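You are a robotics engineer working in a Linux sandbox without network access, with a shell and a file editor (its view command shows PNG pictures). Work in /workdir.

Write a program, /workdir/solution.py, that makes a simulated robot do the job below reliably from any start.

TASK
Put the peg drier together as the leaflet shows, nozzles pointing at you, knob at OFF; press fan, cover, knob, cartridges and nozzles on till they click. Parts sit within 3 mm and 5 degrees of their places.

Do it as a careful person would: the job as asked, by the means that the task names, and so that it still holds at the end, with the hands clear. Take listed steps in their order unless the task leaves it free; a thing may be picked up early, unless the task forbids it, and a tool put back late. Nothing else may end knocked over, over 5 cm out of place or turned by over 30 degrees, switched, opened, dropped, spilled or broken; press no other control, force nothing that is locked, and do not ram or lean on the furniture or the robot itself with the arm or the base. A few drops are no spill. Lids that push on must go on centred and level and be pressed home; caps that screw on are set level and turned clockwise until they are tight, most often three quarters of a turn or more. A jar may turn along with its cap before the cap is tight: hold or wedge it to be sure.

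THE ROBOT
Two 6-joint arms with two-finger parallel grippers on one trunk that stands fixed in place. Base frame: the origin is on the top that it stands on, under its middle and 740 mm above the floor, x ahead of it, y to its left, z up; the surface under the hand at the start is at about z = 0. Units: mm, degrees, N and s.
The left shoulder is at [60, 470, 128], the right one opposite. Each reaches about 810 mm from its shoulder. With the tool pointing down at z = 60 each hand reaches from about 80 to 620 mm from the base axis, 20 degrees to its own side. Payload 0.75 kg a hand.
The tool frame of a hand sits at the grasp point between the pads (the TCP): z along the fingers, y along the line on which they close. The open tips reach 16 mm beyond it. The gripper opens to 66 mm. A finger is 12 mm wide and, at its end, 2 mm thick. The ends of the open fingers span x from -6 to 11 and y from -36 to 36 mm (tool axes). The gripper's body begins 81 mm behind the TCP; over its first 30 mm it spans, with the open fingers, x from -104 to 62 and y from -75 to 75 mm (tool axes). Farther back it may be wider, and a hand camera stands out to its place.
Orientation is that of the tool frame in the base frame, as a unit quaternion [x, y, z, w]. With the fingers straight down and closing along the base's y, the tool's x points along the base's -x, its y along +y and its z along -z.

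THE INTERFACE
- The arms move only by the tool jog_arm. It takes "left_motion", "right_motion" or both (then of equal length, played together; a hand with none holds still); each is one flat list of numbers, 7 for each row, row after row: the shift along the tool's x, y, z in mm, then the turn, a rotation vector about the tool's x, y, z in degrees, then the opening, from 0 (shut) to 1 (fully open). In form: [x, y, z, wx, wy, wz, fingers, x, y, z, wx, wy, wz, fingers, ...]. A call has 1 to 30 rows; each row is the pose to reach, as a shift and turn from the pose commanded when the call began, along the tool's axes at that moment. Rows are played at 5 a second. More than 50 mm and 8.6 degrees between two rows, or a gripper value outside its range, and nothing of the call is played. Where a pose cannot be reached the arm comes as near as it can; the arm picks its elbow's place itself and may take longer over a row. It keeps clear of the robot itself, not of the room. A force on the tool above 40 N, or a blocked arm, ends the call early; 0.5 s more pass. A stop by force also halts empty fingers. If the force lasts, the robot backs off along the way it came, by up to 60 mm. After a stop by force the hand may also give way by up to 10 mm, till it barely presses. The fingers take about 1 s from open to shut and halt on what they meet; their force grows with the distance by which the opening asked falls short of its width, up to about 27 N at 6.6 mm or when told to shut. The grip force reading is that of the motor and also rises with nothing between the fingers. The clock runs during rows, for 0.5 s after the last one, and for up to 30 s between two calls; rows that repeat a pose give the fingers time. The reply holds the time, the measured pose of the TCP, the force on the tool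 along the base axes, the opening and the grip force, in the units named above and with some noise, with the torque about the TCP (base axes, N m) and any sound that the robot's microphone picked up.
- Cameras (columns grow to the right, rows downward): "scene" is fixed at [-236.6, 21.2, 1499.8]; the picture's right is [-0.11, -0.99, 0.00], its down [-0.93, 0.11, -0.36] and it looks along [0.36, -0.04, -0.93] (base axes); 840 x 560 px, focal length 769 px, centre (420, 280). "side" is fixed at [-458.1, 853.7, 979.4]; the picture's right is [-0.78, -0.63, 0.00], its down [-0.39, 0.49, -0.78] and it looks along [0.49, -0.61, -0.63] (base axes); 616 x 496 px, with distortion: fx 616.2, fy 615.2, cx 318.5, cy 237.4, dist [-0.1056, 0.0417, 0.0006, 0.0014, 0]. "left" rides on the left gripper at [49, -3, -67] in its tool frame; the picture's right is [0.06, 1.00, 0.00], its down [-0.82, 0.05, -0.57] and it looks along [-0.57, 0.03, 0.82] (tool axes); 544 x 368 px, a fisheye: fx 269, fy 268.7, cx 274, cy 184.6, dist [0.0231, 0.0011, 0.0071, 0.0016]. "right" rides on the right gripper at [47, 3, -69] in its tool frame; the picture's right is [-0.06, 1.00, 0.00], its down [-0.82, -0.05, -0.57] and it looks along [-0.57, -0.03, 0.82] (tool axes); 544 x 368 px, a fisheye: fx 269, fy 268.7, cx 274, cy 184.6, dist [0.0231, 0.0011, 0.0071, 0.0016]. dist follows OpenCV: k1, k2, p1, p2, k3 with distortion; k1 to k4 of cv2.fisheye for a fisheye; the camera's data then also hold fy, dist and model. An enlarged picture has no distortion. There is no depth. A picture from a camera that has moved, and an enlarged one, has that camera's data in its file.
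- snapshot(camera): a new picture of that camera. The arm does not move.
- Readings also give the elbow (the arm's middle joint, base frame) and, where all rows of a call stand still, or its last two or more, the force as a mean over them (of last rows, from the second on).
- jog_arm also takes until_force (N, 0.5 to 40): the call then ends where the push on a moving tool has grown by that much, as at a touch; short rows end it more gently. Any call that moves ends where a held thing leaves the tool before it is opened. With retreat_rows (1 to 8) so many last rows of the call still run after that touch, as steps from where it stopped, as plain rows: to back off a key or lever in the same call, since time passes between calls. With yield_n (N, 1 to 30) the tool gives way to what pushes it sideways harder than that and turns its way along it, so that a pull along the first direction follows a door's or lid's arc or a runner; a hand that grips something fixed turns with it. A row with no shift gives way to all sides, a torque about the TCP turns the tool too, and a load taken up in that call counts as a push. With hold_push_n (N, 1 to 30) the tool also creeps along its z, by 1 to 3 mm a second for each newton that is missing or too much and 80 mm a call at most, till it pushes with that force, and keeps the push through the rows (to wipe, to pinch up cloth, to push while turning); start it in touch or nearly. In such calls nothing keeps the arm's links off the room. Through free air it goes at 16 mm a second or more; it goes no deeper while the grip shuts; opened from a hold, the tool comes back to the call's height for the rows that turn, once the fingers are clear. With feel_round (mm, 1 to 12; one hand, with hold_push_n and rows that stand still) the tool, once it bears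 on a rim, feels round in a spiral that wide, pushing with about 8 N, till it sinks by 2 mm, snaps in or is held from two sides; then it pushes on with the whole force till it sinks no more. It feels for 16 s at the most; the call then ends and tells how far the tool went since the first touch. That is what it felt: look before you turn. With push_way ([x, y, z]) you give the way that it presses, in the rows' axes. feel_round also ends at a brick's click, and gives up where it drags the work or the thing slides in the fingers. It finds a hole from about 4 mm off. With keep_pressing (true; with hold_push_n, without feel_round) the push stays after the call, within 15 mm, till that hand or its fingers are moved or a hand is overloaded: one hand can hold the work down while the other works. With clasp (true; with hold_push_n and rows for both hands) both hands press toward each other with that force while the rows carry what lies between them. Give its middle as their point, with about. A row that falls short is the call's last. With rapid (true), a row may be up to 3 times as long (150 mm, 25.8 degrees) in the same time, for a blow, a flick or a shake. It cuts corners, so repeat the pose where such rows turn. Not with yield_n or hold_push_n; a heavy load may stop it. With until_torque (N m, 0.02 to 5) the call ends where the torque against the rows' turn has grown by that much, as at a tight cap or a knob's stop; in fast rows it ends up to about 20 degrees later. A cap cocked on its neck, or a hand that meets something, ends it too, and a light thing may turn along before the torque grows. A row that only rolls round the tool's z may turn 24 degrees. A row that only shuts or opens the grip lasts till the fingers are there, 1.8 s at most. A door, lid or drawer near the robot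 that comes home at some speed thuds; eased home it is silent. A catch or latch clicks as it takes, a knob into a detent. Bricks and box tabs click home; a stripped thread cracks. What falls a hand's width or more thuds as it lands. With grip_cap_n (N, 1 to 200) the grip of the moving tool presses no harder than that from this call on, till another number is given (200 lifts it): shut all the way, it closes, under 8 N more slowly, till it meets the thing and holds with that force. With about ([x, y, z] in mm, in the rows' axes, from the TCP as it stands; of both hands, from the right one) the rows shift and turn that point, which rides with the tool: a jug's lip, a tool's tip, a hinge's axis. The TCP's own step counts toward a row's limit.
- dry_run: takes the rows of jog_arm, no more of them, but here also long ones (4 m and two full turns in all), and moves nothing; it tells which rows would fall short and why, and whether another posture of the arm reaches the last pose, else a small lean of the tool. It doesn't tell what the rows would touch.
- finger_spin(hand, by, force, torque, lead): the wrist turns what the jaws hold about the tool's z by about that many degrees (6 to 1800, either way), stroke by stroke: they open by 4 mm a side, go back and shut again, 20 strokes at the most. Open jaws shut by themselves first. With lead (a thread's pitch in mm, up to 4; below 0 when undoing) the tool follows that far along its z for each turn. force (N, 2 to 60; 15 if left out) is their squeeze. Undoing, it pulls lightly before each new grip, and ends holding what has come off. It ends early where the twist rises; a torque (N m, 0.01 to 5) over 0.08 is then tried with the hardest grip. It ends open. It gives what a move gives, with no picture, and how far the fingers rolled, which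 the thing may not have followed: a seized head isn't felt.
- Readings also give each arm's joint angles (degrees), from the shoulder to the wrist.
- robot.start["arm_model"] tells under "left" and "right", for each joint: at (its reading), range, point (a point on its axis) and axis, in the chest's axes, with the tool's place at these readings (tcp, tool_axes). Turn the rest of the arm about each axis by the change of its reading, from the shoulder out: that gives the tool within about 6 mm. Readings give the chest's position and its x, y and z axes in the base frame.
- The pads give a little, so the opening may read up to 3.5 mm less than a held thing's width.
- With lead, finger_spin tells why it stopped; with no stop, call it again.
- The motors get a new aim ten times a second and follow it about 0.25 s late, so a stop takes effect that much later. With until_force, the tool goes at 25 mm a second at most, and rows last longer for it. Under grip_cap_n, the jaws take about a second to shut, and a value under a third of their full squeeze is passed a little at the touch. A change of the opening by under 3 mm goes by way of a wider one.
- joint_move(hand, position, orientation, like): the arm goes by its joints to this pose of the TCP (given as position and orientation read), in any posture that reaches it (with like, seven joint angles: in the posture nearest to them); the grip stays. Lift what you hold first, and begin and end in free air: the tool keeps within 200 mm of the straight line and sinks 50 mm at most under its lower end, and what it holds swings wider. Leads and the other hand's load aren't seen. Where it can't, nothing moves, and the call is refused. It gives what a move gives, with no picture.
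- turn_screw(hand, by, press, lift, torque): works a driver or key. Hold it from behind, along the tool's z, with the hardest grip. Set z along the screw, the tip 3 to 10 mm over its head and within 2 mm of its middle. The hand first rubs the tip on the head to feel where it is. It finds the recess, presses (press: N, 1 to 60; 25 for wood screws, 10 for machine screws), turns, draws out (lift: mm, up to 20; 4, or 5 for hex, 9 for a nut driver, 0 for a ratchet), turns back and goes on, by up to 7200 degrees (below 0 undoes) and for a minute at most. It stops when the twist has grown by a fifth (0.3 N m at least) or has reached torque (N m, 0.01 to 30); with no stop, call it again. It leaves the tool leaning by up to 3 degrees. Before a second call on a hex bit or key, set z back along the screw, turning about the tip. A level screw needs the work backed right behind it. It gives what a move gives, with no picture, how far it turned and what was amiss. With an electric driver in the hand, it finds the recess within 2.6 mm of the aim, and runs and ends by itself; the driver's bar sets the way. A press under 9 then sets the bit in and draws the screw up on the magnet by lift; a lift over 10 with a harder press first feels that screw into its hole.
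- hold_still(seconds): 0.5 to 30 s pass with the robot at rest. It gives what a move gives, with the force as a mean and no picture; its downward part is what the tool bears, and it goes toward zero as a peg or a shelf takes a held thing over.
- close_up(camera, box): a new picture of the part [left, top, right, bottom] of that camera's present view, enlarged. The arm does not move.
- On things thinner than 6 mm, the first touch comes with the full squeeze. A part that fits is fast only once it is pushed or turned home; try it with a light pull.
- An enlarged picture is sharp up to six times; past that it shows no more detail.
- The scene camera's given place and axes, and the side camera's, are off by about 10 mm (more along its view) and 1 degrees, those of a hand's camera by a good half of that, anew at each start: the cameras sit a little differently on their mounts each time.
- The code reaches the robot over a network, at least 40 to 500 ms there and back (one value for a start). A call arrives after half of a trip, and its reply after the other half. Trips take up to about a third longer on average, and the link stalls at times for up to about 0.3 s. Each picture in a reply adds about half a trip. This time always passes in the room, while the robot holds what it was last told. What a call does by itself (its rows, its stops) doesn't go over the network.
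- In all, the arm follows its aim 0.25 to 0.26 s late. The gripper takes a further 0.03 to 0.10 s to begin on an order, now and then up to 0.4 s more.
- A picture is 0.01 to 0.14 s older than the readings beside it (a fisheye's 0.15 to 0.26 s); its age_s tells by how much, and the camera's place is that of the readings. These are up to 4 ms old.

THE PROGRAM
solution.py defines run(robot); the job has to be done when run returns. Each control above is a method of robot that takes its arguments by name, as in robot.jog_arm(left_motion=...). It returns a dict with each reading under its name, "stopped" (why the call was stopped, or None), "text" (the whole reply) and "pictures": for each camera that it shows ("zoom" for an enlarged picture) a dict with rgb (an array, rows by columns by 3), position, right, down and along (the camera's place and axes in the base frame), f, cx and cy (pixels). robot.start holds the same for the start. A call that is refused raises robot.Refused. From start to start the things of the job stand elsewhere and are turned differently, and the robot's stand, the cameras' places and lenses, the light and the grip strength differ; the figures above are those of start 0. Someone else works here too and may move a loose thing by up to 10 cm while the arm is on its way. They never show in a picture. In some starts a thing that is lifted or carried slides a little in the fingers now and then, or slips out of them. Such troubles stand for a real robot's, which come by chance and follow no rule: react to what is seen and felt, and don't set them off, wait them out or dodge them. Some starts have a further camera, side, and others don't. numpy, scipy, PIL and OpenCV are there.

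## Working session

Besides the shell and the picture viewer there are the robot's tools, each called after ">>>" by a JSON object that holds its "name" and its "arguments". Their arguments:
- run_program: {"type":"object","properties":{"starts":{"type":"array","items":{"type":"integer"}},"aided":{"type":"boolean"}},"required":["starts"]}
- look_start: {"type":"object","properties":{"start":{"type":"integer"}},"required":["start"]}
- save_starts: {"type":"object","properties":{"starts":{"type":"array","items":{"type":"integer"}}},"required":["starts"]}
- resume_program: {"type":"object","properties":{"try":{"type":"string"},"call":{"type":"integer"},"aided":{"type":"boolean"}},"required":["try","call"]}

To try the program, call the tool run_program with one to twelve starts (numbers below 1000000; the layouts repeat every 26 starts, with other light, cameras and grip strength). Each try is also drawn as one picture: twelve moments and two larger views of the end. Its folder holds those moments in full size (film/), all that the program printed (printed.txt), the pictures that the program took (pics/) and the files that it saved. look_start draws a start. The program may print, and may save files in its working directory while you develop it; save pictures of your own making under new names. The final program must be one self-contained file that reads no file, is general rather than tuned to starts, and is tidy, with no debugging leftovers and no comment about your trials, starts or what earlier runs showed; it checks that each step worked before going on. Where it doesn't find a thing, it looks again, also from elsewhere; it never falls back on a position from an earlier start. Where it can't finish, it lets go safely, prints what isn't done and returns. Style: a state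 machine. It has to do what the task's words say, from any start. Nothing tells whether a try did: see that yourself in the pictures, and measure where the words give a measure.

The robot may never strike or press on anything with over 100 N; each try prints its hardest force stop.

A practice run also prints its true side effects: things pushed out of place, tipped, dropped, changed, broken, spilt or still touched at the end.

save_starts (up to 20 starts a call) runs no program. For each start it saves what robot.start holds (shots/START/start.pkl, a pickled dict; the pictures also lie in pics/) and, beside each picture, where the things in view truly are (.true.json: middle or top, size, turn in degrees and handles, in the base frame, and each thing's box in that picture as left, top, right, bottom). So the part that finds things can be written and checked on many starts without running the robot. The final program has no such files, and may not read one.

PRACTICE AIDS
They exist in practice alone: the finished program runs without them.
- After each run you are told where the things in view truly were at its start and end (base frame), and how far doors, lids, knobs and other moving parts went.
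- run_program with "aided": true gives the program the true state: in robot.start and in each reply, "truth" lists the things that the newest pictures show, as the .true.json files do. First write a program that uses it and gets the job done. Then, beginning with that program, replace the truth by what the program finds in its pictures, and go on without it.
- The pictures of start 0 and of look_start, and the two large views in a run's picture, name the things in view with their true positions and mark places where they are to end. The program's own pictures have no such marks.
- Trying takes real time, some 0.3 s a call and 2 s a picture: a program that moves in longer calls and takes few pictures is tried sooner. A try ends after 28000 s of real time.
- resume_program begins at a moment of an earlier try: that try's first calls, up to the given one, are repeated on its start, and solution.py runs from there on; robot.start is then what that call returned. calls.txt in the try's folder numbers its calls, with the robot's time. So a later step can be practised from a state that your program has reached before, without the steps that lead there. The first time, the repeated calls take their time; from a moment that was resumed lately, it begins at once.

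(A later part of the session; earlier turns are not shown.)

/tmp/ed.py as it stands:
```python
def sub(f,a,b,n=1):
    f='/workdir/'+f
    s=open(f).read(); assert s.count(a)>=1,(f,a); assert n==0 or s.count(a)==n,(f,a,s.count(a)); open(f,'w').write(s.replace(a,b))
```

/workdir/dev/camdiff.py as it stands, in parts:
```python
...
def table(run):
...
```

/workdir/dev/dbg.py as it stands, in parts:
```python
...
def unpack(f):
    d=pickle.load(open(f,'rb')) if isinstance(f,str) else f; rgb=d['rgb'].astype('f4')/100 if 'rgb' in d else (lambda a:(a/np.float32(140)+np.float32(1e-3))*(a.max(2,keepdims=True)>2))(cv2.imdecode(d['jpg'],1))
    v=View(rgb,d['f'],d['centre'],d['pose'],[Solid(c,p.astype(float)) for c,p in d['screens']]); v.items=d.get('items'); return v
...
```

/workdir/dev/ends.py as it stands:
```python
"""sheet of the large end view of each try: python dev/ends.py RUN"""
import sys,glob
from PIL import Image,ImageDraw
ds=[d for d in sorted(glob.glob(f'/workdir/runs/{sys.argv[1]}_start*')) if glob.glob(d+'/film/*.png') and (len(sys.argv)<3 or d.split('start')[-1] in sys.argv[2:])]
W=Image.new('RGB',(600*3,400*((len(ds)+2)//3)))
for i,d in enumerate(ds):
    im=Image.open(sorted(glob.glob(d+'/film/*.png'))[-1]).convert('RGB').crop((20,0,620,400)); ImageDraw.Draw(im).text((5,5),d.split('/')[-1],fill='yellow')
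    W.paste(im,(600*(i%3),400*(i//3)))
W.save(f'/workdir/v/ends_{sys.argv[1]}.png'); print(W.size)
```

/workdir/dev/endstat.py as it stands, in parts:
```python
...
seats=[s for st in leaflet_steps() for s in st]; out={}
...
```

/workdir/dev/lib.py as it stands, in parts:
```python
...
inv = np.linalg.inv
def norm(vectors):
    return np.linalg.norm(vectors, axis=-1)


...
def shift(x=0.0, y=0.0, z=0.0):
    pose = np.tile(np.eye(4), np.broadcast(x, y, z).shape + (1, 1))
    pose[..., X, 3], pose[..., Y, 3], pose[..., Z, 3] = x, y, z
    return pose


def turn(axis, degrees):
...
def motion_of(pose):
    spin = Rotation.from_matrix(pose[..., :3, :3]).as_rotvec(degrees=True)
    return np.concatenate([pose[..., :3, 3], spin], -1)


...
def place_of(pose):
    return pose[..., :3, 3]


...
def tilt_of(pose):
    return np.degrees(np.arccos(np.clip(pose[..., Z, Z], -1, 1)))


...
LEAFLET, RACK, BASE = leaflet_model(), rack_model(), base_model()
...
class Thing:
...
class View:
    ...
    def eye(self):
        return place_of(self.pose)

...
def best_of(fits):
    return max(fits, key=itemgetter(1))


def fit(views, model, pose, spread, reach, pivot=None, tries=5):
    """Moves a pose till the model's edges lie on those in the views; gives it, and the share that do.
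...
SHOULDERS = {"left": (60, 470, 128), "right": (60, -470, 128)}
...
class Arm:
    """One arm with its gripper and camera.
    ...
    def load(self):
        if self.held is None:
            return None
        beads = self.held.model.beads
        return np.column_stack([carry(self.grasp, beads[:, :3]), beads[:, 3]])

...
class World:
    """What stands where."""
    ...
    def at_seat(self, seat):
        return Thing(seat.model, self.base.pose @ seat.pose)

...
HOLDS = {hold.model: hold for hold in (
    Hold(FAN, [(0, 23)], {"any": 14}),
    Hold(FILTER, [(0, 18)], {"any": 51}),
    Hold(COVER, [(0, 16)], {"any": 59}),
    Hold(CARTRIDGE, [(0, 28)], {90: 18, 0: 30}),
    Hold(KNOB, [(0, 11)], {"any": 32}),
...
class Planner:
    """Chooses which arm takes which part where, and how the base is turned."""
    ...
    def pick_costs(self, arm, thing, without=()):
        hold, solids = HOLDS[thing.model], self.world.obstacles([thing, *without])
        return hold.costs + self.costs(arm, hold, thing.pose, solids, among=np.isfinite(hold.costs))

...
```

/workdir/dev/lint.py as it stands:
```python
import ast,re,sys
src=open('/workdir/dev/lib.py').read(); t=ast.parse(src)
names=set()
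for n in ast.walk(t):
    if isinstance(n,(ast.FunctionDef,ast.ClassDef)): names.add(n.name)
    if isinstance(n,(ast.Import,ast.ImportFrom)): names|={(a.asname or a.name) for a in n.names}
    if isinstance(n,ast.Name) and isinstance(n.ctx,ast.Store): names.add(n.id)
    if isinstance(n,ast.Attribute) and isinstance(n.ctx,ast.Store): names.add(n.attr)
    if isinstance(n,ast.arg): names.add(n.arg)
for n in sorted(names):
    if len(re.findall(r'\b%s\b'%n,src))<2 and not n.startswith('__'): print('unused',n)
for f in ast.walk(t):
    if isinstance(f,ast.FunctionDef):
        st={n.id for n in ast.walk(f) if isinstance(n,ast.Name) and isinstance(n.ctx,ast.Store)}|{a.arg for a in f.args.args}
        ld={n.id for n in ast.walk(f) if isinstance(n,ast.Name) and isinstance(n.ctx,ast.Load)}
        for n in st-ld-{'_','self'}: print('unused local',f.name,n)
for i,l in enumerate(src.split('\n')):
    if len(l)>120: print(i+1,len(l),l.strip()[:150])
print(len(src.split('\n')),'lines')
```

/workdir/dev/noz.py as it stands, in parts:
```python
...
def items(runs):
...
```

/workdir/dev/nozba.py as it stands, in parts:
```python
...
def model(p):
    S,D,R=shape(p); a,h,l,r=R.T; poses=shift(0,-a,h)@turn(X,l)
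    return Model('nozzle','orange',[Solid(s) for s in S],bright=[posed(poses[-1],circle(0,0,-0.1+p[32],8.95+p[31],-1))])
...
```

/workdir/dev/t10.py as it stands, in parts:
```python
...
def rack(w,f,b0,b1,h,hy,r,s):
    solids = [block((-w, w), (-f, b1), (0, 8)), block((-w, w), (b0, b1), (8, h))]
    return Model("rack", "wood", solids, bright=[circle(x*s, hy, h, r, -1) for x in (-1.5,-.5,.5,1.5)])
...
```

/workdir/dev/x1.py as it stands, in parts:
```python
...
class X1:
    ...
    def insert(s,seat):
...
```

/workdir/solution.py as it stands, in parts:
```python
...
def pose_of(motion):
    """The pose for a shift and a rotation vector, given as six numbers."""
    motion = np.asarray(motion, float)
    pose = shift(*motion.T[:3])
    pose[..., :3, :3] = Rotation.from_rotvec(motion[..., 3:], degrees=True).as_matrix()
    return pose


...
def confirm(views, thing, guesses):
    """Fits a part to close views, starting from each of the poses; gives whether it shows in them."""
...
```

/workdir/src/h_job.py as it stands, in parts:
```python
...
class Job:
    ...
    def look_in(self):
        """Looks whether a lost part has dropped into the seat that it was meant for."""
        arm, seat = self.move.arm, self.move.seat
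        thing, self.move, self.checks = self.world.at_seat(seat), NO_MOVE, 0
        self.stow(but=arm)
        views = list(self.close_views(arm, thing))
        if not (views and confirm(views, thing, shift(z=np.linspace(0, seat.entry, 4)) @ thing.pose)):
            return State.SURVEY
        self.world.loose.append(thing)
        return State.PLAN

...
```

```bash
cd /workdir && ls runs/032_start335/fits | grep "confirm_nozzle.jpg"; ls runs/032_start354/fits | grep "confirm_nozzle.jpg"; grep "confirm_\|DROPPED" runs/032_start{354,334,337,13}/log.txt | cut -c1-140 | awk '!s[$1 $3]++' | head -30; python - <<'E'
import cv2,numpy as np,glob
a=[cv2.imread(f) for f in sorted(glob.glob('runs/032_start335/fits/116*confirm_nozzle.jpg'))+glob.glob('runs/032_start335/fits/1269_measure_seat_tube.jpg')+sorted(glob.glob('runs/032_start354/fits/*confirm_nozzle.jpg'))[:1]]
cv2.imwrite('v/h335.png',np.hstack([cv2.resize(i,(450,450)) for i in a]))
E
```

```text
1166_confirm_nozzle.jpg
1554_confirm_nozzle.jpg
1771_confirm_nozzle.jpg
2046_confirm_nozzle.jpg
0969_confirm_nozzle.jpg
runs/032_start354/log.txt:  DROPPED filter seat
runs/032_start354/log.txt:    fit 0160_confirm_filter a=0.77 [ 0.77 -0.73  0.07 -1.52  2.09 -0.76]
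runs/032_start354/log.txt:  DROPPED cartridge seat
runs/032_start354/log.txt:    fit 0359_confirm_cartridge a=0.99 [ 2.01  0.31 12.1  -0.61  6.28 -0.59]
runs/032_start354/log.txt:  DROPPED nozzle seat
runs/032_start354/log.txt:    fit 0969_confirm_nozzle a=0.74 [-1.27 -0.62 10.92  1.57 -1.61 -4.63]
runs/032_start334/log.txt:  DROPPED knob seat
runs/032_start334/log.txt:    fit 0451_confirm_knob a=0.47 [-4.13 -2.2   3.63 -3.02 28.01  8.67]
runs/032_start334/log.txt:    fit 0463_confirm_knob a=0.50 [-5.04 -2.01  2.19 -1.29 21.04  9.71]
runs/032_start334/log.txt:  DROPPED tube seat
runs/032_start334/log.txt:    fit 0672_confirm_tube a=0.89 [-0.41 -1.    0.5  -0.85 -0.35 -0.94]
runs/032_start334/log.txt:    fit 0810_confirm_tube a=0.85 [ 1.68  1.05  1.9   1.21 -1.86 -0.34]
runs/032_start337/log.txt:  DROPPED knob seat
runs/032_start337/log.txt:    fit 0427_confirm_knob a=0.95 [ 0.19  1.35  2.3   3.72 -0.91  1.55]
runs/032_start337/log.txt:  DROPPED tube seat
runs/032_start337/log.txt:    fit 0656_confirm_tube a=0.85 [-6.12  0.72  1.24  0.58  3.83  5.79]
runs/032_start337/log.txt:    fit 0803_confirm_tube a=0.91 [ 0.16 -1.03 -0.7   5.41 -1.72 -0.46]
runs/032_start337/log.txt:    fit 1102_confirm_nozzle a=0.97 [ 0.44 -0.91 -1.35 -1.47  0.54  0.01]
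runs/032_start13/log.txt:  DROPPED cover seat
runs/032_start13/log.txt:    fit 0275_confirm_cover a=0.99 [ 0.13 -0.83  0.67 -0.86 -0.38 -1.3 ]
runs/032_start13/log.txt:  DROPPED tray seat
runs/032_start13/log.txt:    fit 0509_confirm_tray a=0.58 [-0.34  0.02  2.02  2.18  0.13 -0.09]
```

View /workdir/v/h335.png

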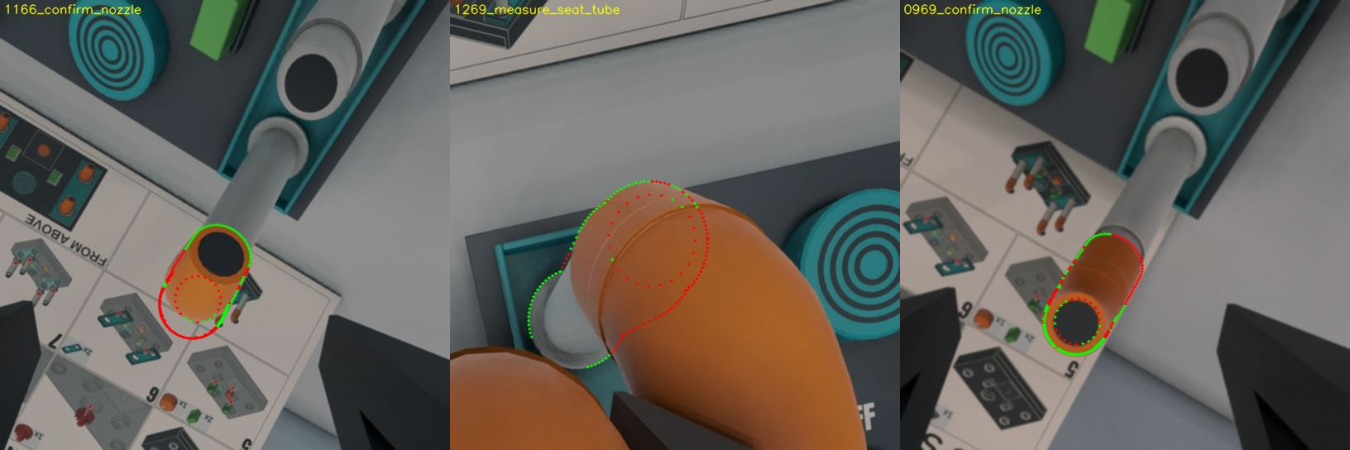

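```bash
cd /workdir && export OMP_NUM_THREADS=1 && cat > /tmp/t3.py <<'E'
import sys,glob,time; sys.path.insert(0,'/workdir/dev')
from dbg import *
M={m.name:m for m in [*HOLDS,BASE]}
def base_of(d):
    v=unpack(sorted(glob.glob(d+'*_survey.pkl'))[-1]); return [p for k,p in v.items if k=='base'][0]
for d,n,si in (('032_start335','1166_confirm_nozzle',None),('032_start334','0451_confirm_knob',None),('032_start354','0969_confirm_nozzle',None)):
    d='/workdir/runs/'+d+'/fits/'; v=unpack(d+n+'.pkl'); w=World(); w.base.pose=base_of(d); m=M[v.items[0][0]]
    seat=min((s for s in w.seats if s.model is m),key=lambda s:norm(place_of(w.at_seat(s).pose)-place_of(v.items[0][1])))
    t=w.at_seat(seat); home=t.pose
    tips=[np.eye(4)]+[turn(Z,a)@turn(X,22)@turn(Z,-a) for a in range(0,360,90)]
    g=[home@shift(z=h)@tip for h in np.linspace(0,seat.entry,4) for tip in tips]
    c=time.time(); pose,a=best_of(fit([v],m,x,[8,8,6,6,6,10],4,tries=2) for x in g)
    print(n,round(a,2),motion_of(inv(home)@pose),round(time.time()-c,1))
# 344: could the nozzle on the deck be taken?
import pickle
d='/workdir/runs/032_start344/fits/'; f=sorted(glob.glob(d+'098*_survey.pkl'))[0]; v=unpack(f); w=World()
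w.base.pose=[p for k,p in v.items if k=='base'][0]; w.loose=[Thing(M[k],p) for k,p in v.items if k!='base']
w.table.pose,w.leaflet.pose,w.rack.pose=pickle.load(open('/workdir/dev/worlds/6.pkl','rb'))['fix'][:3]
for s in w.seats[:-4]: s.filled=True
class R: start=pickle.load(open('/workdir/shots/6/start.pkl','rb'))
arms=[Arm(R,h) for h in SHOULDERS]; P=Planner(w,arms)
for t in w.loose: print(t.model.name,t.middle,tilt_of(t.pose).round(),[P.pick_costs(a,t).min().round(1) for a in arms])
E
python /tmp/t3.py; grep "==\|SETBACK" runs/032_start344/log.txt | tail -22 | cut -c1-130 | head -14
```

```text
1166_confirm_nozzle 0.93 [-1.04 -1.09 13.15 23.08  3.02 -4.94] 0.4
0451_confirm_knob 0.93 [-0.46 -1.21  8.34 33.41 15.09  2.47] 0.4
0969_confirm_nozzle 0.84 [ 1.77  5.4   6.65  0.48 -0.1  -1.77] 0.4
nozzle [ 335.52 -196.5    42.76] 0.0 [np.float64(inf), np.float64(4.0)]
nozzle [ 316.95 -476.82   14.98] 90.0 [np.float64(inf), np.float64(3.8)]
nozzle [ 176.36 -336.91   42.82] 0.0 [np.float64(inf), np.float64(0.2)]
nozzle [422.28 -45.26 104.67] 0.0 [np.float64(inf), np.float64(inf)]
  SETBACK test drop #967
  == right nozzle [ 176. -337.   43.] tilt 0 lean -12 head 255.0 cost 3.6 table [ 155. -105.    0.] cpu 1.7
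  == right nozzle [ 163. -112.   42.] tilt 0 lean 25 head 270.0 cost -0.7 seat [120.  50. 125.] cpu 0.9
  == right nozzle [ 336. -197.   43.] tilt 0 lean -25 head 75.0 cost 4.5 seat [120. -50. 125.] cpu 0.7
  == right nozzle [ 317. -477.   15.] tilt 90 lean -90 head 345.0 cost 14.3 table [ 97.55 -77.96  17.4 ] cpu 4.6
  == right nozzle [ 319. -475.   13.] tilt 84 lean -90 head 345.0 cost 14.2 table [ 97.55 -77.96  17.4 ] cpu 4.3
  == right nozzle [ 109. -120.   15.] tilt 88 lean -48 head 345.0 cost 4.2 table [125.  90.   0.] cpu 4.2
  == left nozzle [132.  97.  42.] tilt 0 lean -12 head 75.0 cost -2.3 seat [-120.   50.  125.] cpu 0.6
  SETBACK no nozzle can be brought to its place #1216
  == left nozzle [386. 143. 232.] tilt 1 lean -12 head 75.0 cost -2.3 seat [-120.   50.  125.] cpu 0.4
  SETBACK no nozzle can be brought to its place #1229
  == left nozzle [386. 143. 232.] tilt 1 lean -12 head 75.0 cost -2.3 seat [-120.   50.  125.] cpu 0.3
  SETBACK no nozzle can be brought to its place #1240
  == left nozzle [386. 143. 232.] tilt 1 lean -12 head 75.0 cost -2.3 seat [-120.   50.  125.] cpu 0.3
```

```bash
cd /workdir && export OMP_NUM_THREADS=1 && python - <<'E'
import sys; sys.path.insert(0,'/workdir/dev')
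from ed import sub
sub('src/h_job.py','''        if not (views and confirm(views, thing, shift(z=np.linspace(0, seat.entry, 4)) @ thing.pose)):
''','''        tips = pose_of([(0, 0, 0, x, y, 0) for x, y in ((0, 0), (22, 0), (-22, 0), (0, 22), (0, -22))])
        guesses = [thing.pose @ shift(z=height) @ tip for height in np.linspace(0, seat.entry, 4) for tip in tips]
        if not (views and confirm(views, thing, guesses)):
''')
sub('src/h_job.py','''        """Looks whether a lost part has dropped into the seat that it was meant for."""''','''        """Looks whether a lost part has dropped into the seat that it was meant for, straight or tipped."""''')
E
python build.py drops && timeout 400 python dev/fake.py 0 | tail -3; python build.py final && python dev/lint.py | tr '\n' ' '; python -c "import solution; print('imports')"; grep -n "open(\|pickle\|/workdir\|truth\|sys\.\|import " solution.py; awk 'length>120' solution.py | wc -l; md5sum solution.py; cp solution.py /tmp/final_033.py
```

```text
The drier is put together. calls 865 t=1128 cpu=29 setbacks 3
unused approach unused calibrate unused check unused correct unused examine unused give_up unused inspect unused line_up unused look_in unused pick unused plan unused survey unused turn_base 2297 lines imports
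7:import re
8:from contextlib import suppress
9:from dataclasses import dataclass, replace
10:from enum import Enum, auto
11:from itertools import product
12:from operator import attrgetter, itemgetter
14:import cv2
15:import numpy as np
16:from scipy.optimize import least_squares, linear_sum_assignment
17:from scipy.sparse.csgraph import dijkstra
18:from scipy.spatial import ConvexHull
19:from scipy.spatial.transform import Rotation
0
9eeeb3643e617027f817a679d7a589f1  solution.py
```

>>> {"name": "run_program", "arguments": {"starts": [364,365,366,367,368,369,370,371,372,373,374,375]}}

```text
start 364: the program ran to its end; ended at 1395 s after 932 calls; force stops 0; side effects: none; picture: runs/033_start364/film.png
truly, at the start (base frame, mm): peg drier base middle [405.0, -47.0, 38.0], turned -96.0 degrees; air filter middle [123.0, 237.0, 13.0], turned 171.0 degrees; drip tray middle [406.0, 192.0, 8.0], turned -104.0 degrees; drip tray middle [365.0, 343.0, 8.0], turned 111.0 degrees; riser tube middle [160.0, -155.0, 82.0], turned 82.0 degrees; riser tube middle [584.0, -320.0, 82.0], turned 12.0 degrees; riser tube middle [265.0, -411.0, 82.0], turned -24.0 degrees; riser tube middle [625.0, -523.0, 82.0], turned 66.0 degrees; fan wheel middle [233.0, 458.0, 16.0], turned 107.0 degrees; filter cover middle [183.0, 87.0, 13.0], turned 145.0 degrees; timer knob middle [224.0, -312.0, 10.0], turned -27.0 degrees; scent cartridge middle [223.0, -48.0, 20.0], turned -127.0 degrees; scent cartridge middle [175.0, -224.0, 20.0], turned -3.0 degrees; air nozzle middle [304.0, -317.0, 43.0], turned 98.0 degrees; air nozzle middle [391.0, -369.0, 51.0], turned -107.0 degrees; air nozzle middle [364.0, -436.0, 51.0], turned 118.0 degrees
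truly, at the end (base frame, mm): peg drier base middle [405.0, -47.0, 38.0], turned -96.0 degrees; air filter middle [449.0, -52.0, 68.0], turned -31.0 degrees; drip tray middle [419.0, 72.0, 70.0], turned 83.0 degrees; drip tray middle [391.0, -166.0, 70.0], turned -96.0 degrees; riser tube middle [468.0, 67.0, 124.0], turned 150.0 degrees; riser tube middle [368.0, 78.0, 124.0], turned 2.0 degrees; riser tube middle [441.0, -172.0, 124.0], turned -62.0 degrees; riser tube middle [342.0, -161.0, 124.0], turned 133.0 degrees; fan wheel middle [450.0, -52.0, 58.0], turned -111.0 degrees; filter cover middle [450.0, -52.0, 75.0], turned 108.0 degrees; timer knob middle [353.0, -41.0, 73.0], turned -97.0 degrees; scent cartridge middle [406.0, 11.0, 82.0], turned -97.0 degrees; scent cartridge middle [394.0, -104.0, 82.0], turned -97.0 degrees; air nozzle middle [458.0, 68.0, 230.0], turned -98.0 degrees; air nozzle middle [332.0, -159.0, 230.0], turned -97.0 degrees; air nozzle middle [431.0, -171.0, 230.0], turned -96.0 degrees
The drier is put together.

start 365: the program ran to its end; ended at 1896 s after 1135 calls; force stops 0; side effects: none; picture: runs/033_start365/film.png
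truly, at the start (base frame, mm): peg drier base middle [407.0, -17.0, 38.0], turned 83.0 degrees; air filter middle [110.0, 286.0, 13.0], turned 66.0 degrees; drip tray middle [472.0, 241.0, 8.0], turned -93.0 degrees; drip tray middle [349.0, 393.0, 8.0], turned 170.0 degrees; riser tube middle [168.0, -78.0, 82.0], turned -43.0 degrees; riser tube middle [216.0, -405.0, 82.0], turned -166.0 degrees; riser tube middle [673.0, -385.0, 82.0], turned -123.0 degrees; riser tube middle [533.0, -368.0, 82.0], turned -22.0 degrees; fan wheel middle [459.0, 343.0, 16.0], turned -83.0 degrees; filter cover middle [228.0, 459.0, 13.0], turned -51.0 degrees; timer knob middle [221.0, -317.0, 10.0], turned -100.0 degrees; scent cartridge middle [290.0, -549.0, 20.0], turned 164.0 degrees; scent cartridge middle [179.0, -207.0, 20.0], turned 39.0 degrees; air nozzle middle [295.0, -236.0, 51.0], turned 68.0 degrees; air nozzle middle [313.0, -302.0, 51.0], turned -101.0 degrees; air nozzle middle [301.0, -401.0, 51.0], turned -170.0 degrees
truly, at the end (base frame, mm): peg drier base middle [299.0, -18.0, 38.0], turned -90.0 degrees; air filter middle [344.0, -19.0, 68.0], turned -128.0 degrees; drip tray middle [300.0, 101.0, 70.0], turned -90.0 degrees; drip tray middle [299.0, -138.0, 70.0], turned -89.0 degrees; riser tube middle [349.0, -138.0, 124.0], turned -73.0 degrees; riser tube middle [249.0, -138.0, 124.0], turned 135.0 degrees; riser tube middle [249.0, 102.0, 124.0], turned -65.0 degrees; riser tube middle [349.0, 102.0, 124.0], turned -21.0 degrees; fan wheel middle [344.0, -18.0, 58.0], turned 124.0 degrees; filter cover middle [344.0, -18.0, 75.0], turned 98.0 degrees; timer knob middle [247.0, -18.0, 73.0], turned -90.0 degrees; scent cartridge middle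 [294.0, -76.0, 82.0], turned -90.0 degrees; scent cartridge middle [294.0, 40.0, 83.0], turned -90.0 degrees; air nozzle middle [339.0, -138.0, 230.0], turned -90.0 degrees; air nozzle middle [239.0, 102.0, 230.0], turned -91.0 degrees; air nozzle middle [239.0, -138.0, 230.0], turned -91.0 degrees
TURN_BASE: stopped in row 3 (right hand): the held thing left the tool; the commanded pose is now the measured one
The drier is put together.

start 366: the program ran to its end; ended at 1412 s after 1006 calls; force stops 0; side effects: none; picture: runs/033_start366/film.png
truly, at the start (base frame, mm): peg drier base middle [402.0, -58.0, 38.0], turned -97.0 degrees; air filter middle [546.0, 307.0, 13.0], turned -60.0 degrees; drip tray middle [525.0, 204.0, 8.0], turned -98.0 degrees; drip tray middle [298.0, 223.0, 8.0], turned -162.0 degrees; riser tube middle [582.0, -441.0, 82.0], turned -25.0 degrees; riser tube middle [583.0, -346.0, 82.0], turned 75.0 degrees; riser tube middle [433.0, -575.0, 82.0], turned 99.0 degrees; riser tube middle [282.0, -376.0, 18.0], turned -14.0 degrees; fan wheel middle [334.0, 372.0, 16.0], turned 119.0 degrees; filter cover middle [145.0, 22.0, 13.0], turned -32.0 degrees; timer knob middle [244.0, -264.0, 10.0], turned 165.0 degrees; scent cartridge middle [310.0, -457.0, 9.0], turned -175.0 degrees; scent cartridge middle [195.0, -214.0, 20.0], turned -59.0 degrees; air nozzle middle [370.0, -277.0, 51.0], turned -78.0 degrees; air nozzle middle [370.0, -332.0, 51.0], turned -105.0 degrees; air nozzle middle [403.0, -425.0, 51.0], turned 12.0 degrees
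truly, at the end (base frame, mm): peg drier base middle [402.0, -58.0, 38.0], turned -97.0 degrees; air filter middle [446.0, -63.0, 68.0], turned -127.0 degrees; drip tray middle [387.0, -178.0, 70.0], turned 83.0 degrees; drip tray middle [417.0, 61.0, 70.0], turned 82.0 degrees; riser tube middle [367.0, 67.0, 124.0], turned 89.0 degrees; riser tube middle [466.0, 54.0, 124.0], turned 142.0 degrees; riser tube middle [436.0, -184.0, 124.0], turned -161.0 degrees; riser tube middle [337.0, -171.0, 124.0], turned 132.0 degrees; fan wheel middle [446.0, -64.0, 58.0], turned -160.0 degrees; filter cover middle [446.0, -64.0, 75.0], turned -84.0 degrees; timer knob middle [350.0, -52.0, 73.0], turned -97.0 degrees; scent cartridge middle [389.0, -115.0, 82.0], turned 83.0 degrees; scent cartridge middle [404.0, 0.0, 82.0], turned 83.0 degrees; air nozzle middle [426.0, -182.0, 230.0], turned -95.0 degrees; air nozzle middle [357.0, 68.0, 230.0], turned -97.0 degrees; air nozzle middle [327.0, -169.0, 230.0], turned -98.0 degrees
The drier is put together.

start 367: the program ran to its end; ended at 1251 s after 855 calls; force stops 0; side effects: none; picture: runs/033_start367/film.png
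truly, at the start (base frame, mm): peg drier base middle [407.0, -33.0, 38.0], turned -94.0 degrees; air filter middle [230.0, 340.0, 13.0], turned 28.0 degrees; drip tray middle [391.0, 204.0, 8.0], turned -78.0 degrees; drip tray middle [428.0, 298.0, 8.0], turned -91.0 degrees; riser tube middle [148.0, -85.0, 82.0], turned -155.0 degrees; riser tube middle [459.0, -519.0, 82.0], turned 42.0 degrees; riser tube middle [315.0, -500.0, 82.0], turned 166.0 degrees; riser tube middle [584.0, -328.0, 82.0], turned -104.0 degrees; fan wheel middle [146.0, 344.0, 16.0], turned -134.0 degrees; filter cover middle [132.0, 70.0, 13.0], turned 57.0 degrees; timer knob middle [108.0, -209.0, 10.0], turned -6.0 degrees; scent cartridge middle [535.0, -405.0, 20.0], turned 116.0 degrees; scent cartridge middle [263.0, -389.0, 20.0], turned -61.0 degrees; air nozzle middle [368.0, -247.0, 51.0], turned -80.0 degrees; air nozzle middle [367.0, -302.0, 51.0], turned -107.0 degrees; air nozzle middle [365.0, -366.0, 51.0], turned -84.0 degrees
truly, at the end (base frame, mm): peg drier base middle [407.0, -33.0, 38.0], turned -94.0 degrees; air filter middle [451.0, -36.0, 68.0], turned 126.0 degrees; drip tray middle [415.0, 87.0, 70.0], turned -94.0 degrees; drip tray middle [399.0, -152.0, 70.0], turned 87.0 degrees; riser tube middle [464.0, 84.0, 124.0], turned -84.0 degrees; riser tube middle [449.0, -156.0, 124.0], turned 98.0 degrees; riser tube middle [349.0, -149.0, 124.0], turned -107.0 degrees; riser tube middle [364.0, 90.0, 124.0], turned -18.0 degrees; fan wheel middle [452.0, -35.0, 58.0], turned 28.0 degrees; filter cover middle [452.0, -35.0, 75.0], turned 8.0 degrees; timer knob middle [355.0, -29.0, 73.0], turned -94.0 degrees; scent cartridge middle [405.0, 26.0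, 82.0], turned 87.0 degrees; scent cartridge middle [398.0, -90.0, 82.0], turned 87.0 degrees; air nozzle middle [339.0, -149.0, 230.0], turned -95.0 degrees; air nozzle middle [354.0, 91.0, 230.0], turned -94.0 degrees; air nozzle middle [439.0, -155.0, 230.0], turned -94.0 degrees
APPROACH: the tray is not where it was
The drier is put together.

start 368: the program ran to its end; ended at 1502 s after 967 calls; force stops 0; side effects: none; picture: runs/033_start368/film.png
truly, at the start (base frame, mm): peg drier base middle [241.0, 7.0, 38.0], turned -6.0 degrees; air filter middle [219.0, 208.0, 13.0], turned 132.0 degrees; drip tray middle [476.0, 230.0, 8.0], turned 86.0 degrees; drip tray middle [491.0, 380.0, 8.0], turned 126.0 degrees; riser tube middle [439.0, -170.0, 82.0], turned 46.0 degrees; riser tube middle [528.0, -341.0, 82.0], turned 97.0 degrees; riser tube middle [383.0, -546.0, 82.0], turned 33.0 degrees; riser tube middle [571.0, -421.0, 82.0], turned -68.0 degrees; fan wheel middle [144.0, 333.0, 16.0], turned -168.0 degrees; filter cover middle [228.0, 435.0, 13.0], turned 57.0 degrees; timer knob middle [254.0, -201.0, 10.0], turned 4.0 degrees; scent cartridge middle [73.0, -242.0, 20.0], turned 78.0 degrees; scent cartridge middle [185.0, -267.0, 20.0], turned 165.0 degrees; air nozzle middle [343.0, -193.0, 43.0], turned 38.0 degrees; air nozzle middle [228.0, -344.0, 43.0], turned -155.0 degrees; air nozzle middle [363.0, -368.0, 51.0], turned 13.0 degrees
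truly, at the end (base frame, mm): peg drier base middle [292.0, 30.0, 38.0], turned -91.0 degrees; air filter middle [338.0, 30.0, 68.0], turned 89.0 degrees; drip tray middle [294.0, 150.0, 70.0], turned 89.0 degrees; drip tray middle [292.0, -89.0, 70.0], turned -90.0 degrees; riser tube middle [241.0, -89.0, 124.0], turned 61.0 degrees; riser tube middle [343.0, 150.0, 124.0], turned -114.0 degrees; riser tube middle [341.0, -90.0, 124.0], turned 108.0 degrees; riser tube middle [243.0, 151.0, 124.0], turned 51.0 degrees; fan wheel middle [337.0, 30.0, 58.0], turned 56.0 degrees; filter cover middle [337.0, 30.0, 75.0], turned -108.0 degrees; timer knob middle [240.0, 31.0, 73.0], turned -91.0 degrees; scent cartridge middle [288.0, 89.0, 82.0], turned -91.0 degrees; scent cartridge middle [287.0, -27.0, 83.0], turned 90.0 degrees; air nozzle middle [331.0, -90.0, 231.0], turned -90.0 degrees; air nozzle middle [231.0, -89.0, 230.0], turned -91.0 degrees; air nozzle middle [333.0, 150.0, 230.0], turned -91.0 degrees
The drier is put together.

start 369: the program ran to its end; ended at 1403 s after 976 calls; force stops 0; side effects: none; picture: runs/033_start369/film.png
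truly, at the start (base frame, mm): peg drier base middle [268.0, -17.0, 38.0], turned -91.0 degrees; air filter middle [294.0, 217.0, 13.0], turned -140.0 degrees; drip tray middle [450.0, 215.0, 8.0], turned -100.0 degrees; drip tray middle [492.0, 405.0, 8.0], turned 1.0 degrees; riser tube middle [506.0, 32.0, 82.0], turned -145.0 degrees; riser tube middle [578.0, -407.0, 82.0], turned 119.0 degrees; riser tube middle [274.0, -599.0, 18.0], turned 87.0 degrees; riser tube middle [415.0, -549.0, 82.0], turned 30.0 degrees; fan wheel middle [253.0, 411.0, 16.0], turned -33.0 degrees; filter cover middle [206.0, 259.0, 13.0], turned 14.0 degrees; timer knob middle [282.0, -328.0, 10.0], turned -132.0 degrees; scent cartridge middle [431.0, -126.0, 20.0], turned 176.0 degrees; scent cartridge middle [228.0, -215.0, 20.0], turned 47.0 degrees; air nozzle middle [289.0, -293.0, 23.0], turned 61.0 degrees; air nozzle middle [378.0, -324.0, 51.0], turned -104.0 degrees; air nozzle middle [244.0, -432.0, 43.0], turned -63.0 degrees
truly, at the end (base frame, mm): peg drier base middle [268.0, -17.0, 38.0], turned -91.0 degrees; air filter middle [313.0, -18.0, 68.0], turned -64.0 degrees; drip tray middle [266.0, -137.0, 70.0], turned -90.0 degrees; drip tray middle [269.0, 103.0, 70.0], turned -91.0 degrees; riser tube middle [319.0, 102.0, 124.0], turned -174.0 degrees; riser tube middle [219.0, 103.0, 124.0], turned -135.0 degrees; riser tube middle [217.0, -137.0, 124.0], turned 112.0 degrees; riser tube middle [316.0, -138.0, 124.0], turned 111.0 degrees; fan wheel middle [313.0, -18.0, 58.0], turned 57.0 degrees; filter cover middle [313.0, -18.0, 75.0], turned 148.0 degrees; timer knob middle [216.0, -17.0, 73.0], turned -91.0 degrees; scent cartridge middle [263.0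, 41.0, 82.0], turned 90.0 degrees; scent cartridge middle [262.0, -75.0, 82.0], turned -91.0 degrees; air nozzle middle [305.0, -138.0, 230.0], turned -91.0 degrees; air nozzle middle [209.0, 104.0, 230.0], turned -93.0 degrees; air nozzle middle [310.0, 101.0, 230.0], turned -89.0 degrees
SET_DOWN: the nozzle is not where it was
The drier is put together.

start 370: the program ran to its end; ended at 1498 s after 1055 calls; force stops 0; side effects: none; picture: runs/033_start370/film.png
truly, at the start (base frame, mm): peg drier base middle [354.0, 25.0, 38.0], turned -86.0 degrees; air filter middle [436.0, 466.0, 13.0], turned -77.0 degrees; drip tray middle [259.0, 267.0, 8.0], turned -72.0 degrees; drip tray middle [462.0, 306.0, 8.0], turned -62.0 degrees; riser tube middle [131.0, 80.0, 82.0], turned 116.0 degrees; riser tube middle [493.0, -269.0, 82.0], turned 98.0 degrees; riser tube middle [616.0, -422.0, 82.0], turned -173.0 degrees; riser tube middle [498.0, -418.0, 82.0], turned -83.0 degrees; fan wheel middle [44.0, 314.0, 16.0], turned -33.0 degrees; filter cover middle [93.0, 172.0, 13.0], turned 161.0 degrees; timer knob middle [161.0, -243.0, 10.0], turned 49.0 degrees; scent cartridge middle [80.0, -297.0, 20.0], turned 34.0 degrees; scent cartridge middle [256.0, -181.0, 20.0], turned -167.0 degrees; air nozzle middle [336.0, -190.0, 51.0], turned -5.0 degrees; air nozzle middle [309.0, -270.0, 51.0], turned -104.0 degrees; air nozzle middle [182.0, -335.0, 43.0], turned -71.0 degrees
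truly, at the end (base frame, mm): peg drier base middle [354.0, 25.0, 38.0], turned -86.0 degrees; air filter middle [399.0, 28.0, 68.0], turned 16.0 degrees; drip tray middle [346.0, 145.0, 70.0], turned 94.0 degrees; drip tray middle [362.0, -95.0, 70.0], turned 94.0 degrees; riser tube middle [396.0, 148.0, 124.0], turned 179.0 degrees; riser tube middle [412.0, -92.0, 124.0], turned 86.0 degrees; riser tube middle [297.0, 141.0, 124.0], turned -80.0 degrees; riser tube middle [312.0, -99.0, 124.0], turned -19.0 degrees; fan wheel middle [399.0, 28.0, 58.0], turned 150.0 degrees; filter cover middle [399.0, 28.0, 75.0], turned -151.0 degrees; timer knob middle [302.0, 21.0, 73.0], turned -86.0 degrees; scent cartridge middle [345.0, 82.0, 82.0], turned -86.0 degrees; scent cartridge middle [353.0, -34.0, 82.0], turned 94.0 degrees; air nozzle middle [302.0, -99.0, 230.0], turned -87.0 degrees; air nozzle middle [402.0, -92.0, 230.0], turned -88.0 degrees; air nozzle middle [386.0, 147.0, 230.0], turned -87.0 degrees
The drier is put together.

start 371: the program ran to its end; ended at 2036 s after 1326 calls; force stops 0; side effects: none; picture: runs/033_start371/film.png
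truly, at the start (base frame, mm): peg drier base middle [312.0, 4.0, 38.0], turned -92.0 degrees; air filter middle [102.0, 103.0, 13.0], turned 106.0 degrees; drip tray middle [318.0, 228.0, 8.0], turned -87.0 degrees; drip tray middle [320.0, 328.0, 8.0], turned -92.0 degrees; riser tube middle [131.0, -184.0, 82.0], turned 34.0 degrees; riser tube middle [580.0, -291.0, 82.0], turned -72.0 degrees; riser tube middle [415.0, -405.0, 90.0], turned 19.0 degrees; riser tube middle [190.0, -280.0, 82.0], turned -75.0 degrees; fan wheel middle [321.0, 519.0, 16.0], turned 45.0 degrees; filter cover middle [153.0, 258.0, 13.0], turned 103.0 degrees; timer knob middle [251.0, -282.0, 10.0], turned -70.0 degrees; scent cartridge middle [187.0, -399.0, 20.0], turned -80.0 degrees; scent cartridge middle [487.0, -337.0, 20.0], turned -78.0 degrees; air nozzle middle [220.0, -208.0, 43.0], turned 82.0 degrees; air nozzle middle [320.0, -282.0, 51.0], turned -105.0 degrees; air nozzle middle [354.0, -376.0, 51.0], turned -2.0 degrees
truly, at the end (base frame, mm): peg drier base middle [312.0, 4.0, 38.0], turned -92.0 degrees; air filter middle [357.0, 2.0, 68.0], turned -46.0 degrees; drip tray middle [317.0, 123.0, 70.0], turned 88.0 degrees; drip tray middle [308.0, -116.0, 70.0], turned -92.0 degrees; riser tube middle [366.0, 121.0, 124.0], turned 78.0 degrees; riser tube middle [258.0, -114.0, 124.0], turned -28.0 degrees; riser tube middle [357.0, -118.0, 124.0], turned 48.0 degrees; riser tube middle [267.0, 126.0, 124.0], turned -121.0 degrees; fan wheel middle [357.0, 2.0, 58.0], turned -167.0 degrees; filter cover middle [357.0, 2.0, 75.0], turned -109.0 degrees; timer knob middle [260.0, 5.0, 73.0], turned -94.0 degrees; scent cartridge middle [305.0, -54.0, 82.0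], turned 88.0 degrees; scent cartridge middle [309.0, 62.0, 82.0], turned -92.0 degrees; air nozzle middle [247.0, -114.0, 230.0], turned -93.0 degrees; air nozzle middle [348.0, -117.0, 230.0], turned -91.0 degrees; air nozzle middle [257.0, 126.0, 230.0], turned -93.0 degrees
CHECK: the filter does not sit in its place
LINE_UP: the tube does not go home
The drier is put together.

start 372: the program ran to its end; ended at 1817 s after 1330 calls; force stops 0; side effects: none; picture: runs/033_start372/film.png
truly, at the start (base frame, mm): peg drier base middle [361.0, 0.0, 38.0], turned -88.0 degrees; air filter middle [190.0, 395.0, 13.0], turned 105.0 degrees; drip tray middle [282.0, 234.0, 8.0], turned -100.0 degrees; drip tray middle [387.0, 387.0, 8.0], turned -73.0 degrees; riser tube middle [105.0, 27.0, 82.0], turned 160.0 degrees; riser tube middle [486.0, -271.0, 82.0], turned 161.0 degrees; riser tube middle [343.0, -527.0, 82.0], turned -157.0 degrees; riser tube middle [241.0, -375.0, 82.0], turned 136.0 degrees; fan wheel middle [159.0, -59.0, 16.0], turned -1.0 degrees; filter cover middle [23.0, 102.0, 13.0], turned -98.0 degrees; timer knob middle [208.0, -179.0, 10.0], turned -66.0 degrees; scent cartridge middle [546.0, -510.0, 20.0], turned 45.0 degrees; scent cartridge middle [179.0, -352.0, 20.0], turned 177.0 degrees; air nozzle middle [368.0, -281.0, 51.0], turned 31.0 degrees; air nozzle middle [125.0, -297.0, 43.0], turned -74.0 degrees; air nozzle middle [320.0, -346.0, 51.0], turned -82.0 degrees
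truly, at the end (base frame, mm): peg drier base middle [361.0, 0.0, 38.0], turned -88.0 degrees; air filter middle [405.0, 2.0, 68.0], turned -133.0 degrees; drip tray middle [357.0, 120.0, 70.0], turned 92.0 degrees; drip tray middle [364.0, -119.0, 70.0], turned -88.0 degrees; riser tube middle [407.0, 122.0, 124.0], turned -138.0 degrees; riser tube middle [414.0, -118.0, 124.0], turned 178.0 degrees; riser tube middle [307.0, 119.0, 124.0], turned -31.0 degrees; riser tube middle [314.0, -121.0, 124.0], turned 94.0 degrees; fan wheel middle [405.0, 2.0, 58.0], turned -28.0 degrees; filter cover middle [405.0, 2.0, 75.0], turned -52.0 degrees; timer knob middle [309.0, -1.0, 73.0], turned -89.0 degrees; scent cartridge middle [357.0, -58.0, 82.0], turned 92.0 degrees; scent cartridge middle [353.0, 58.0, 83.0], turned -88.0 degrees; air nozzle middle [304.0, -120.0, 230.0], turned -88.0 degrees; air nozzle middle [404.0, -118.0, 230.0], turned -88.0 degrees; air nozzle middle [297.0, 119.0, 230.0], turned -88.0 degrees
PICK: the fingers did not shut on the tray
LINE_UP: the tube does not go home
The drier is put together.

start 373: the program ran to its end; ended at 1765 s after 1363 calls; force stops 0; side effects: none; picture: runs/033_start373/film.png
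truly, at the start (base frame, mm): peg drier base middle [296.0, -106.0, 38.0], turned -174.0 degrees; air filter middle [123.0, 323.0, 13.0], turned 116.0 degrees; drip tray middle [285.0, 131.0, 8.0], turned 156.0 degrees; drip tray middle [267.0, 390.0, 8.0], turned 2.0 degrees; riser tube middle [555.0, -285.0, 82.0], turned -92.0 degrees; riser tube middle [239.0, -463.0, 82.0], turned -102.0 degrees; riser tube middle [529.0, -424.0, 82.0], turned -174.0 degrees; riser tube middle [262.0, -258.0, 82.0], turned -16.0 degrees; fan wheel middle [445.0, 69.0, 16.0], turned 176.0 degrees; filter cover middle [155.0, 62.0, 13.0], turned -137.0 degrees; timer knob middle [175.0, -257.0, 10.0], turned 123.0 degrees; scent cartridge middle [85.0, -303.0, 20.0], turned 139.0 degrees; scent cartridge middle [601.0, -379.0, 20.0], turned 76.0 degrees; air nozzle middle [336.0, -280.0, 51.0], turned -81.0 degrees; air nozzle middle [334.0, -335.0, 51.0], turned -108.0 degrees; air nozzle middle [331.0, -399.0, 51.0], turned -85.0 degrees
truly, at the end (base frame, mm): peg drier base middle [307.0, -13.0, 38.0], turned -90.0 degrees; air filter middle [352.0, -12.0, 68.0], turned -78.0 degrees; drip tray middle [308.0, -133.0, 70.0], turned -90.0 degrees; drip tray middle [308.0, 107.0, 70.0], turned -90.0 degrees; riser tube middle [257.0, 107.0, 124.0], turned -77.0 degrees; riser tube middle [257.0, -133.0, 124.0], turned -132.0 degrees; riser tube middle [357.0, 107.0, 124.0], turned -70.0 degrees; riser tube middle [357.0, -133.0, 124.0], turned -1.0 degrees; fan wheel middle [352.0, -13.0, 58.0], turned 131.0 degrees; filter cover middle [352.0, -13.0, 75.0], turned 163.0 degrees; timer knob middle [255.0, -13.0, 73.0], turned -90.0 degrees; scent cartridge middle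 [302.0, 45.0, 82.0], turned -90.0 degrees; scent cartridge middle [302.0, -71.0, 83.0], turned 90.0 degrees; air nozzle middle [348.0, -132.0, 230.0], turned -90.0 degrees; air nozzle middle [247.0, 107.0, 230.0], turned -91.0 degrees; air nozzle middle [347.0, 107.0, 230.0], turned -90.0 degrees
APPROACH: the tray is not where it was
The drier is put together.

start 374: the program ran to its end; ended at 1652 s after 1094 calls; force stops 0; side effects: none; picture: runs/033_start374/film.png
truly, at the start (base frame, mm): peg drier base middle [272.0, -45.0, 38.0], turned 179.0 degrees; air filter middle [252.0, 301.0, 13.0], turned -64.0 degrees; drip tray middle [564.0, 396.0, 8.0], turned -94.0 degrees; drip tray middle [379.0, 259.0, 8.0], turned 174.0 degrees; riser tube middle [214.0, -204.0, 82.0], turned 99.0 degrees; riser tube middle [543.0, -360.0, 82.0], turned -116.0 degrees; riser tube middle [664.0, -388.0, 82.0], turned -143.0 degrees; riser tube middle [280.0, -478.0, 82.0], turned 134.0 degrees; fan wheel middle [208.0, 383.0, 16.0], turned -86.0 degrees; filter cover middle [274.0, 168.0, 13.0], turned 125.0 degrees; timer knob middle [211.0, -350.0, 10.0], turned 1.0 degrees; scent cartridge middle [495.0, -68.0, 20.0], turned -114.0 degrees; scent cartridge middle [489.0, -532.0, 20.0], turned 81.0 degrees; air nozzle middle [303.0, -231.0, 43.0], turned 39.0 degrees; air nozzle middle [360.0, -325.0, 51.0], turned -103.0 degrees; air nozzle middle [276.0, -447.0, 15.0], turned -71.0 degrees
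truly, at the end (base frame, mm): peg drier base middle [305.0, 20.0, 38.0], turned -89.0 degrees; air filter middle [350.0, 21.0, 68.0], turned 129.0 degrees; drip tray middle [308.0, -99.0, 70.0], turned -89.0 degrees; drip tray middle [303.0, 140.0, 70.0], turned 91.0 degrees; riser tube middle [358.0, -99.0, 124.0], turned 100.0 degrees; riser tube middle [352.0, 141.0, 124.0], turned -13.0 degrees; riser tube middle [253.0, 140.0, 124.0], turned -96.0 degrees; riser tube middle [257.0, -100.0, 124.0], turned -105.0 degrees; fan wheel middle [350.0, 21.0, 58.0], turned 109.0 degrees; filter cover middle [350.0, 21.0, 75.0], turned -99.0 degrees; timer knob middle [253.0, 19.0, 73.0], turned -87.0 degrees; scent cartridge middle [299.0, 78.0, 82.0], turned -89.0 degrees; scent cartridge middle [301.0, -38.0, 82.0], turned -89.0 degrees; air nozzle middle [347.0, -98.0, 230.0], turned -88.0 degrees; air nozzle middle [247.0, -101.0, 230.0], turned -87.0 degrees; air nozzle middle [342.0, 141.0, 230.0], turned -88.0 degrees
PICK: the fingers did not shut on the tray
LINE_UP: stopped in row 7 (left hand): the held thing left the tool; the commanded pose is now the measured one
The drier is put together.

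start 375: the program ran to its end; ended at 1374 s after 875 calls; force stops 0; side effects: none; picture: runs/033_start375/film.png
truly, at the start (base frame, mm): peg drier base middle [423.0, -64.0, 38.0], turned -90.0 degrees; air filter middle [215.0, 170.0, 13.0], turned -81.0 degrees; drip tray middle [77.0, 168.0, 8.0], turned -160.0 degrees; drip tray middle [411.0, 272.0, 8.0], turned 134.0 degrees; riser tube middle [604.0, -323.0, 82.0], turned 43.0 degrees; riser tube middle [238.0, -546.0, 18.0], turned 48.0 degrees; riser tube middle [566.0, -404.0, 82.0], turned -105.0 degrees; riser tube middle [589.0, -499.0, 82.0], turned 4.0 degrees; fan wheel middle [291.0, 410.0, 16.0], turned 83.0 degrees; filter cover middle [173.0, 14.0, 13.0], turned 146.0 degrees; timer knob middle [107.0, -265.0, 10.0], turned 41.0 degrees; scent cartridge middle [216.0, -348.0, 20.0], turned -57.0 degrees; scent cartridge middle [483.0, -523.0, 20.0], turned 126.0 degrees; air nozzle middle [370.0, -277.0, 51.0], turned -78.0 degrees; air nozzle middle [370.0, -332.0, 51.0], turned -105.0 degrees; air nozzle middle [370.0, -396.0, 51.0], turned -82.0 degrees
truly, at the end (base frame, mm): peg drier base middle [423.0, -64.0, 38.0], turned -90.0 degrees; air filter middle [468.0, -64.0, 68.0], turned -171.0 degrees; drip tray middle [423.0, -183.0, 70.0], turned 90.0 degrees; drip tray middle [423.0, 57.0, 70.0], turned -90.0 degrees; riser tube middle [473.0, 56.0, 124.0], turned 120.0 degrees; riser tube middle [372.0, -184.0, 124.0], turned -101.0 degrees; riser tube middle [373.0, 57.0, 124.0], turned -14.0 degrees; riser tube middle [472.0, -184.0, 124.0], turned 65.0 degrees; fan wheel middle [468.0, -64.0, 58.0], turned 143.0 degrees; filter cover middle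 [468.0, -64.0, 75.0], turned 101.0 degrees; timer knob middle [371.0, -63.0, 73.0], turned -91.0 degrees; scent cartridge middle [418.0, -6.0, 82.0], turned 90.0 degrees; scent cartridge middle [417.0, -122.0, 82.0], turned -90.0 degrees; air nozzle middle [363.0, -183.0, 230.0], turned -90.0 degrees; air nozzle middle [364.0, 56.0, 230.0], turned -91.0 degrees; air nozzle middle [463.0, -183.0, 231.0], turned -90.0 degrees
SET_DOWN: no clear way for the right arm
The drier is put together.
```

```bash
cd /workdir && md5sum solution.py && python dev/ends.py 033 && ls -la v/ends_033.png && ls
```

```text
9eeeb3643e617027f817a679d7a589f1  solution.py
(1800, 1600)
-rw-r--r-- 1 agent agent 2543247 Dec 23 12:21 v/ends_033.png
build.py
dev
pics
runs
shots
solution.py
src
start0
top.py
v
```

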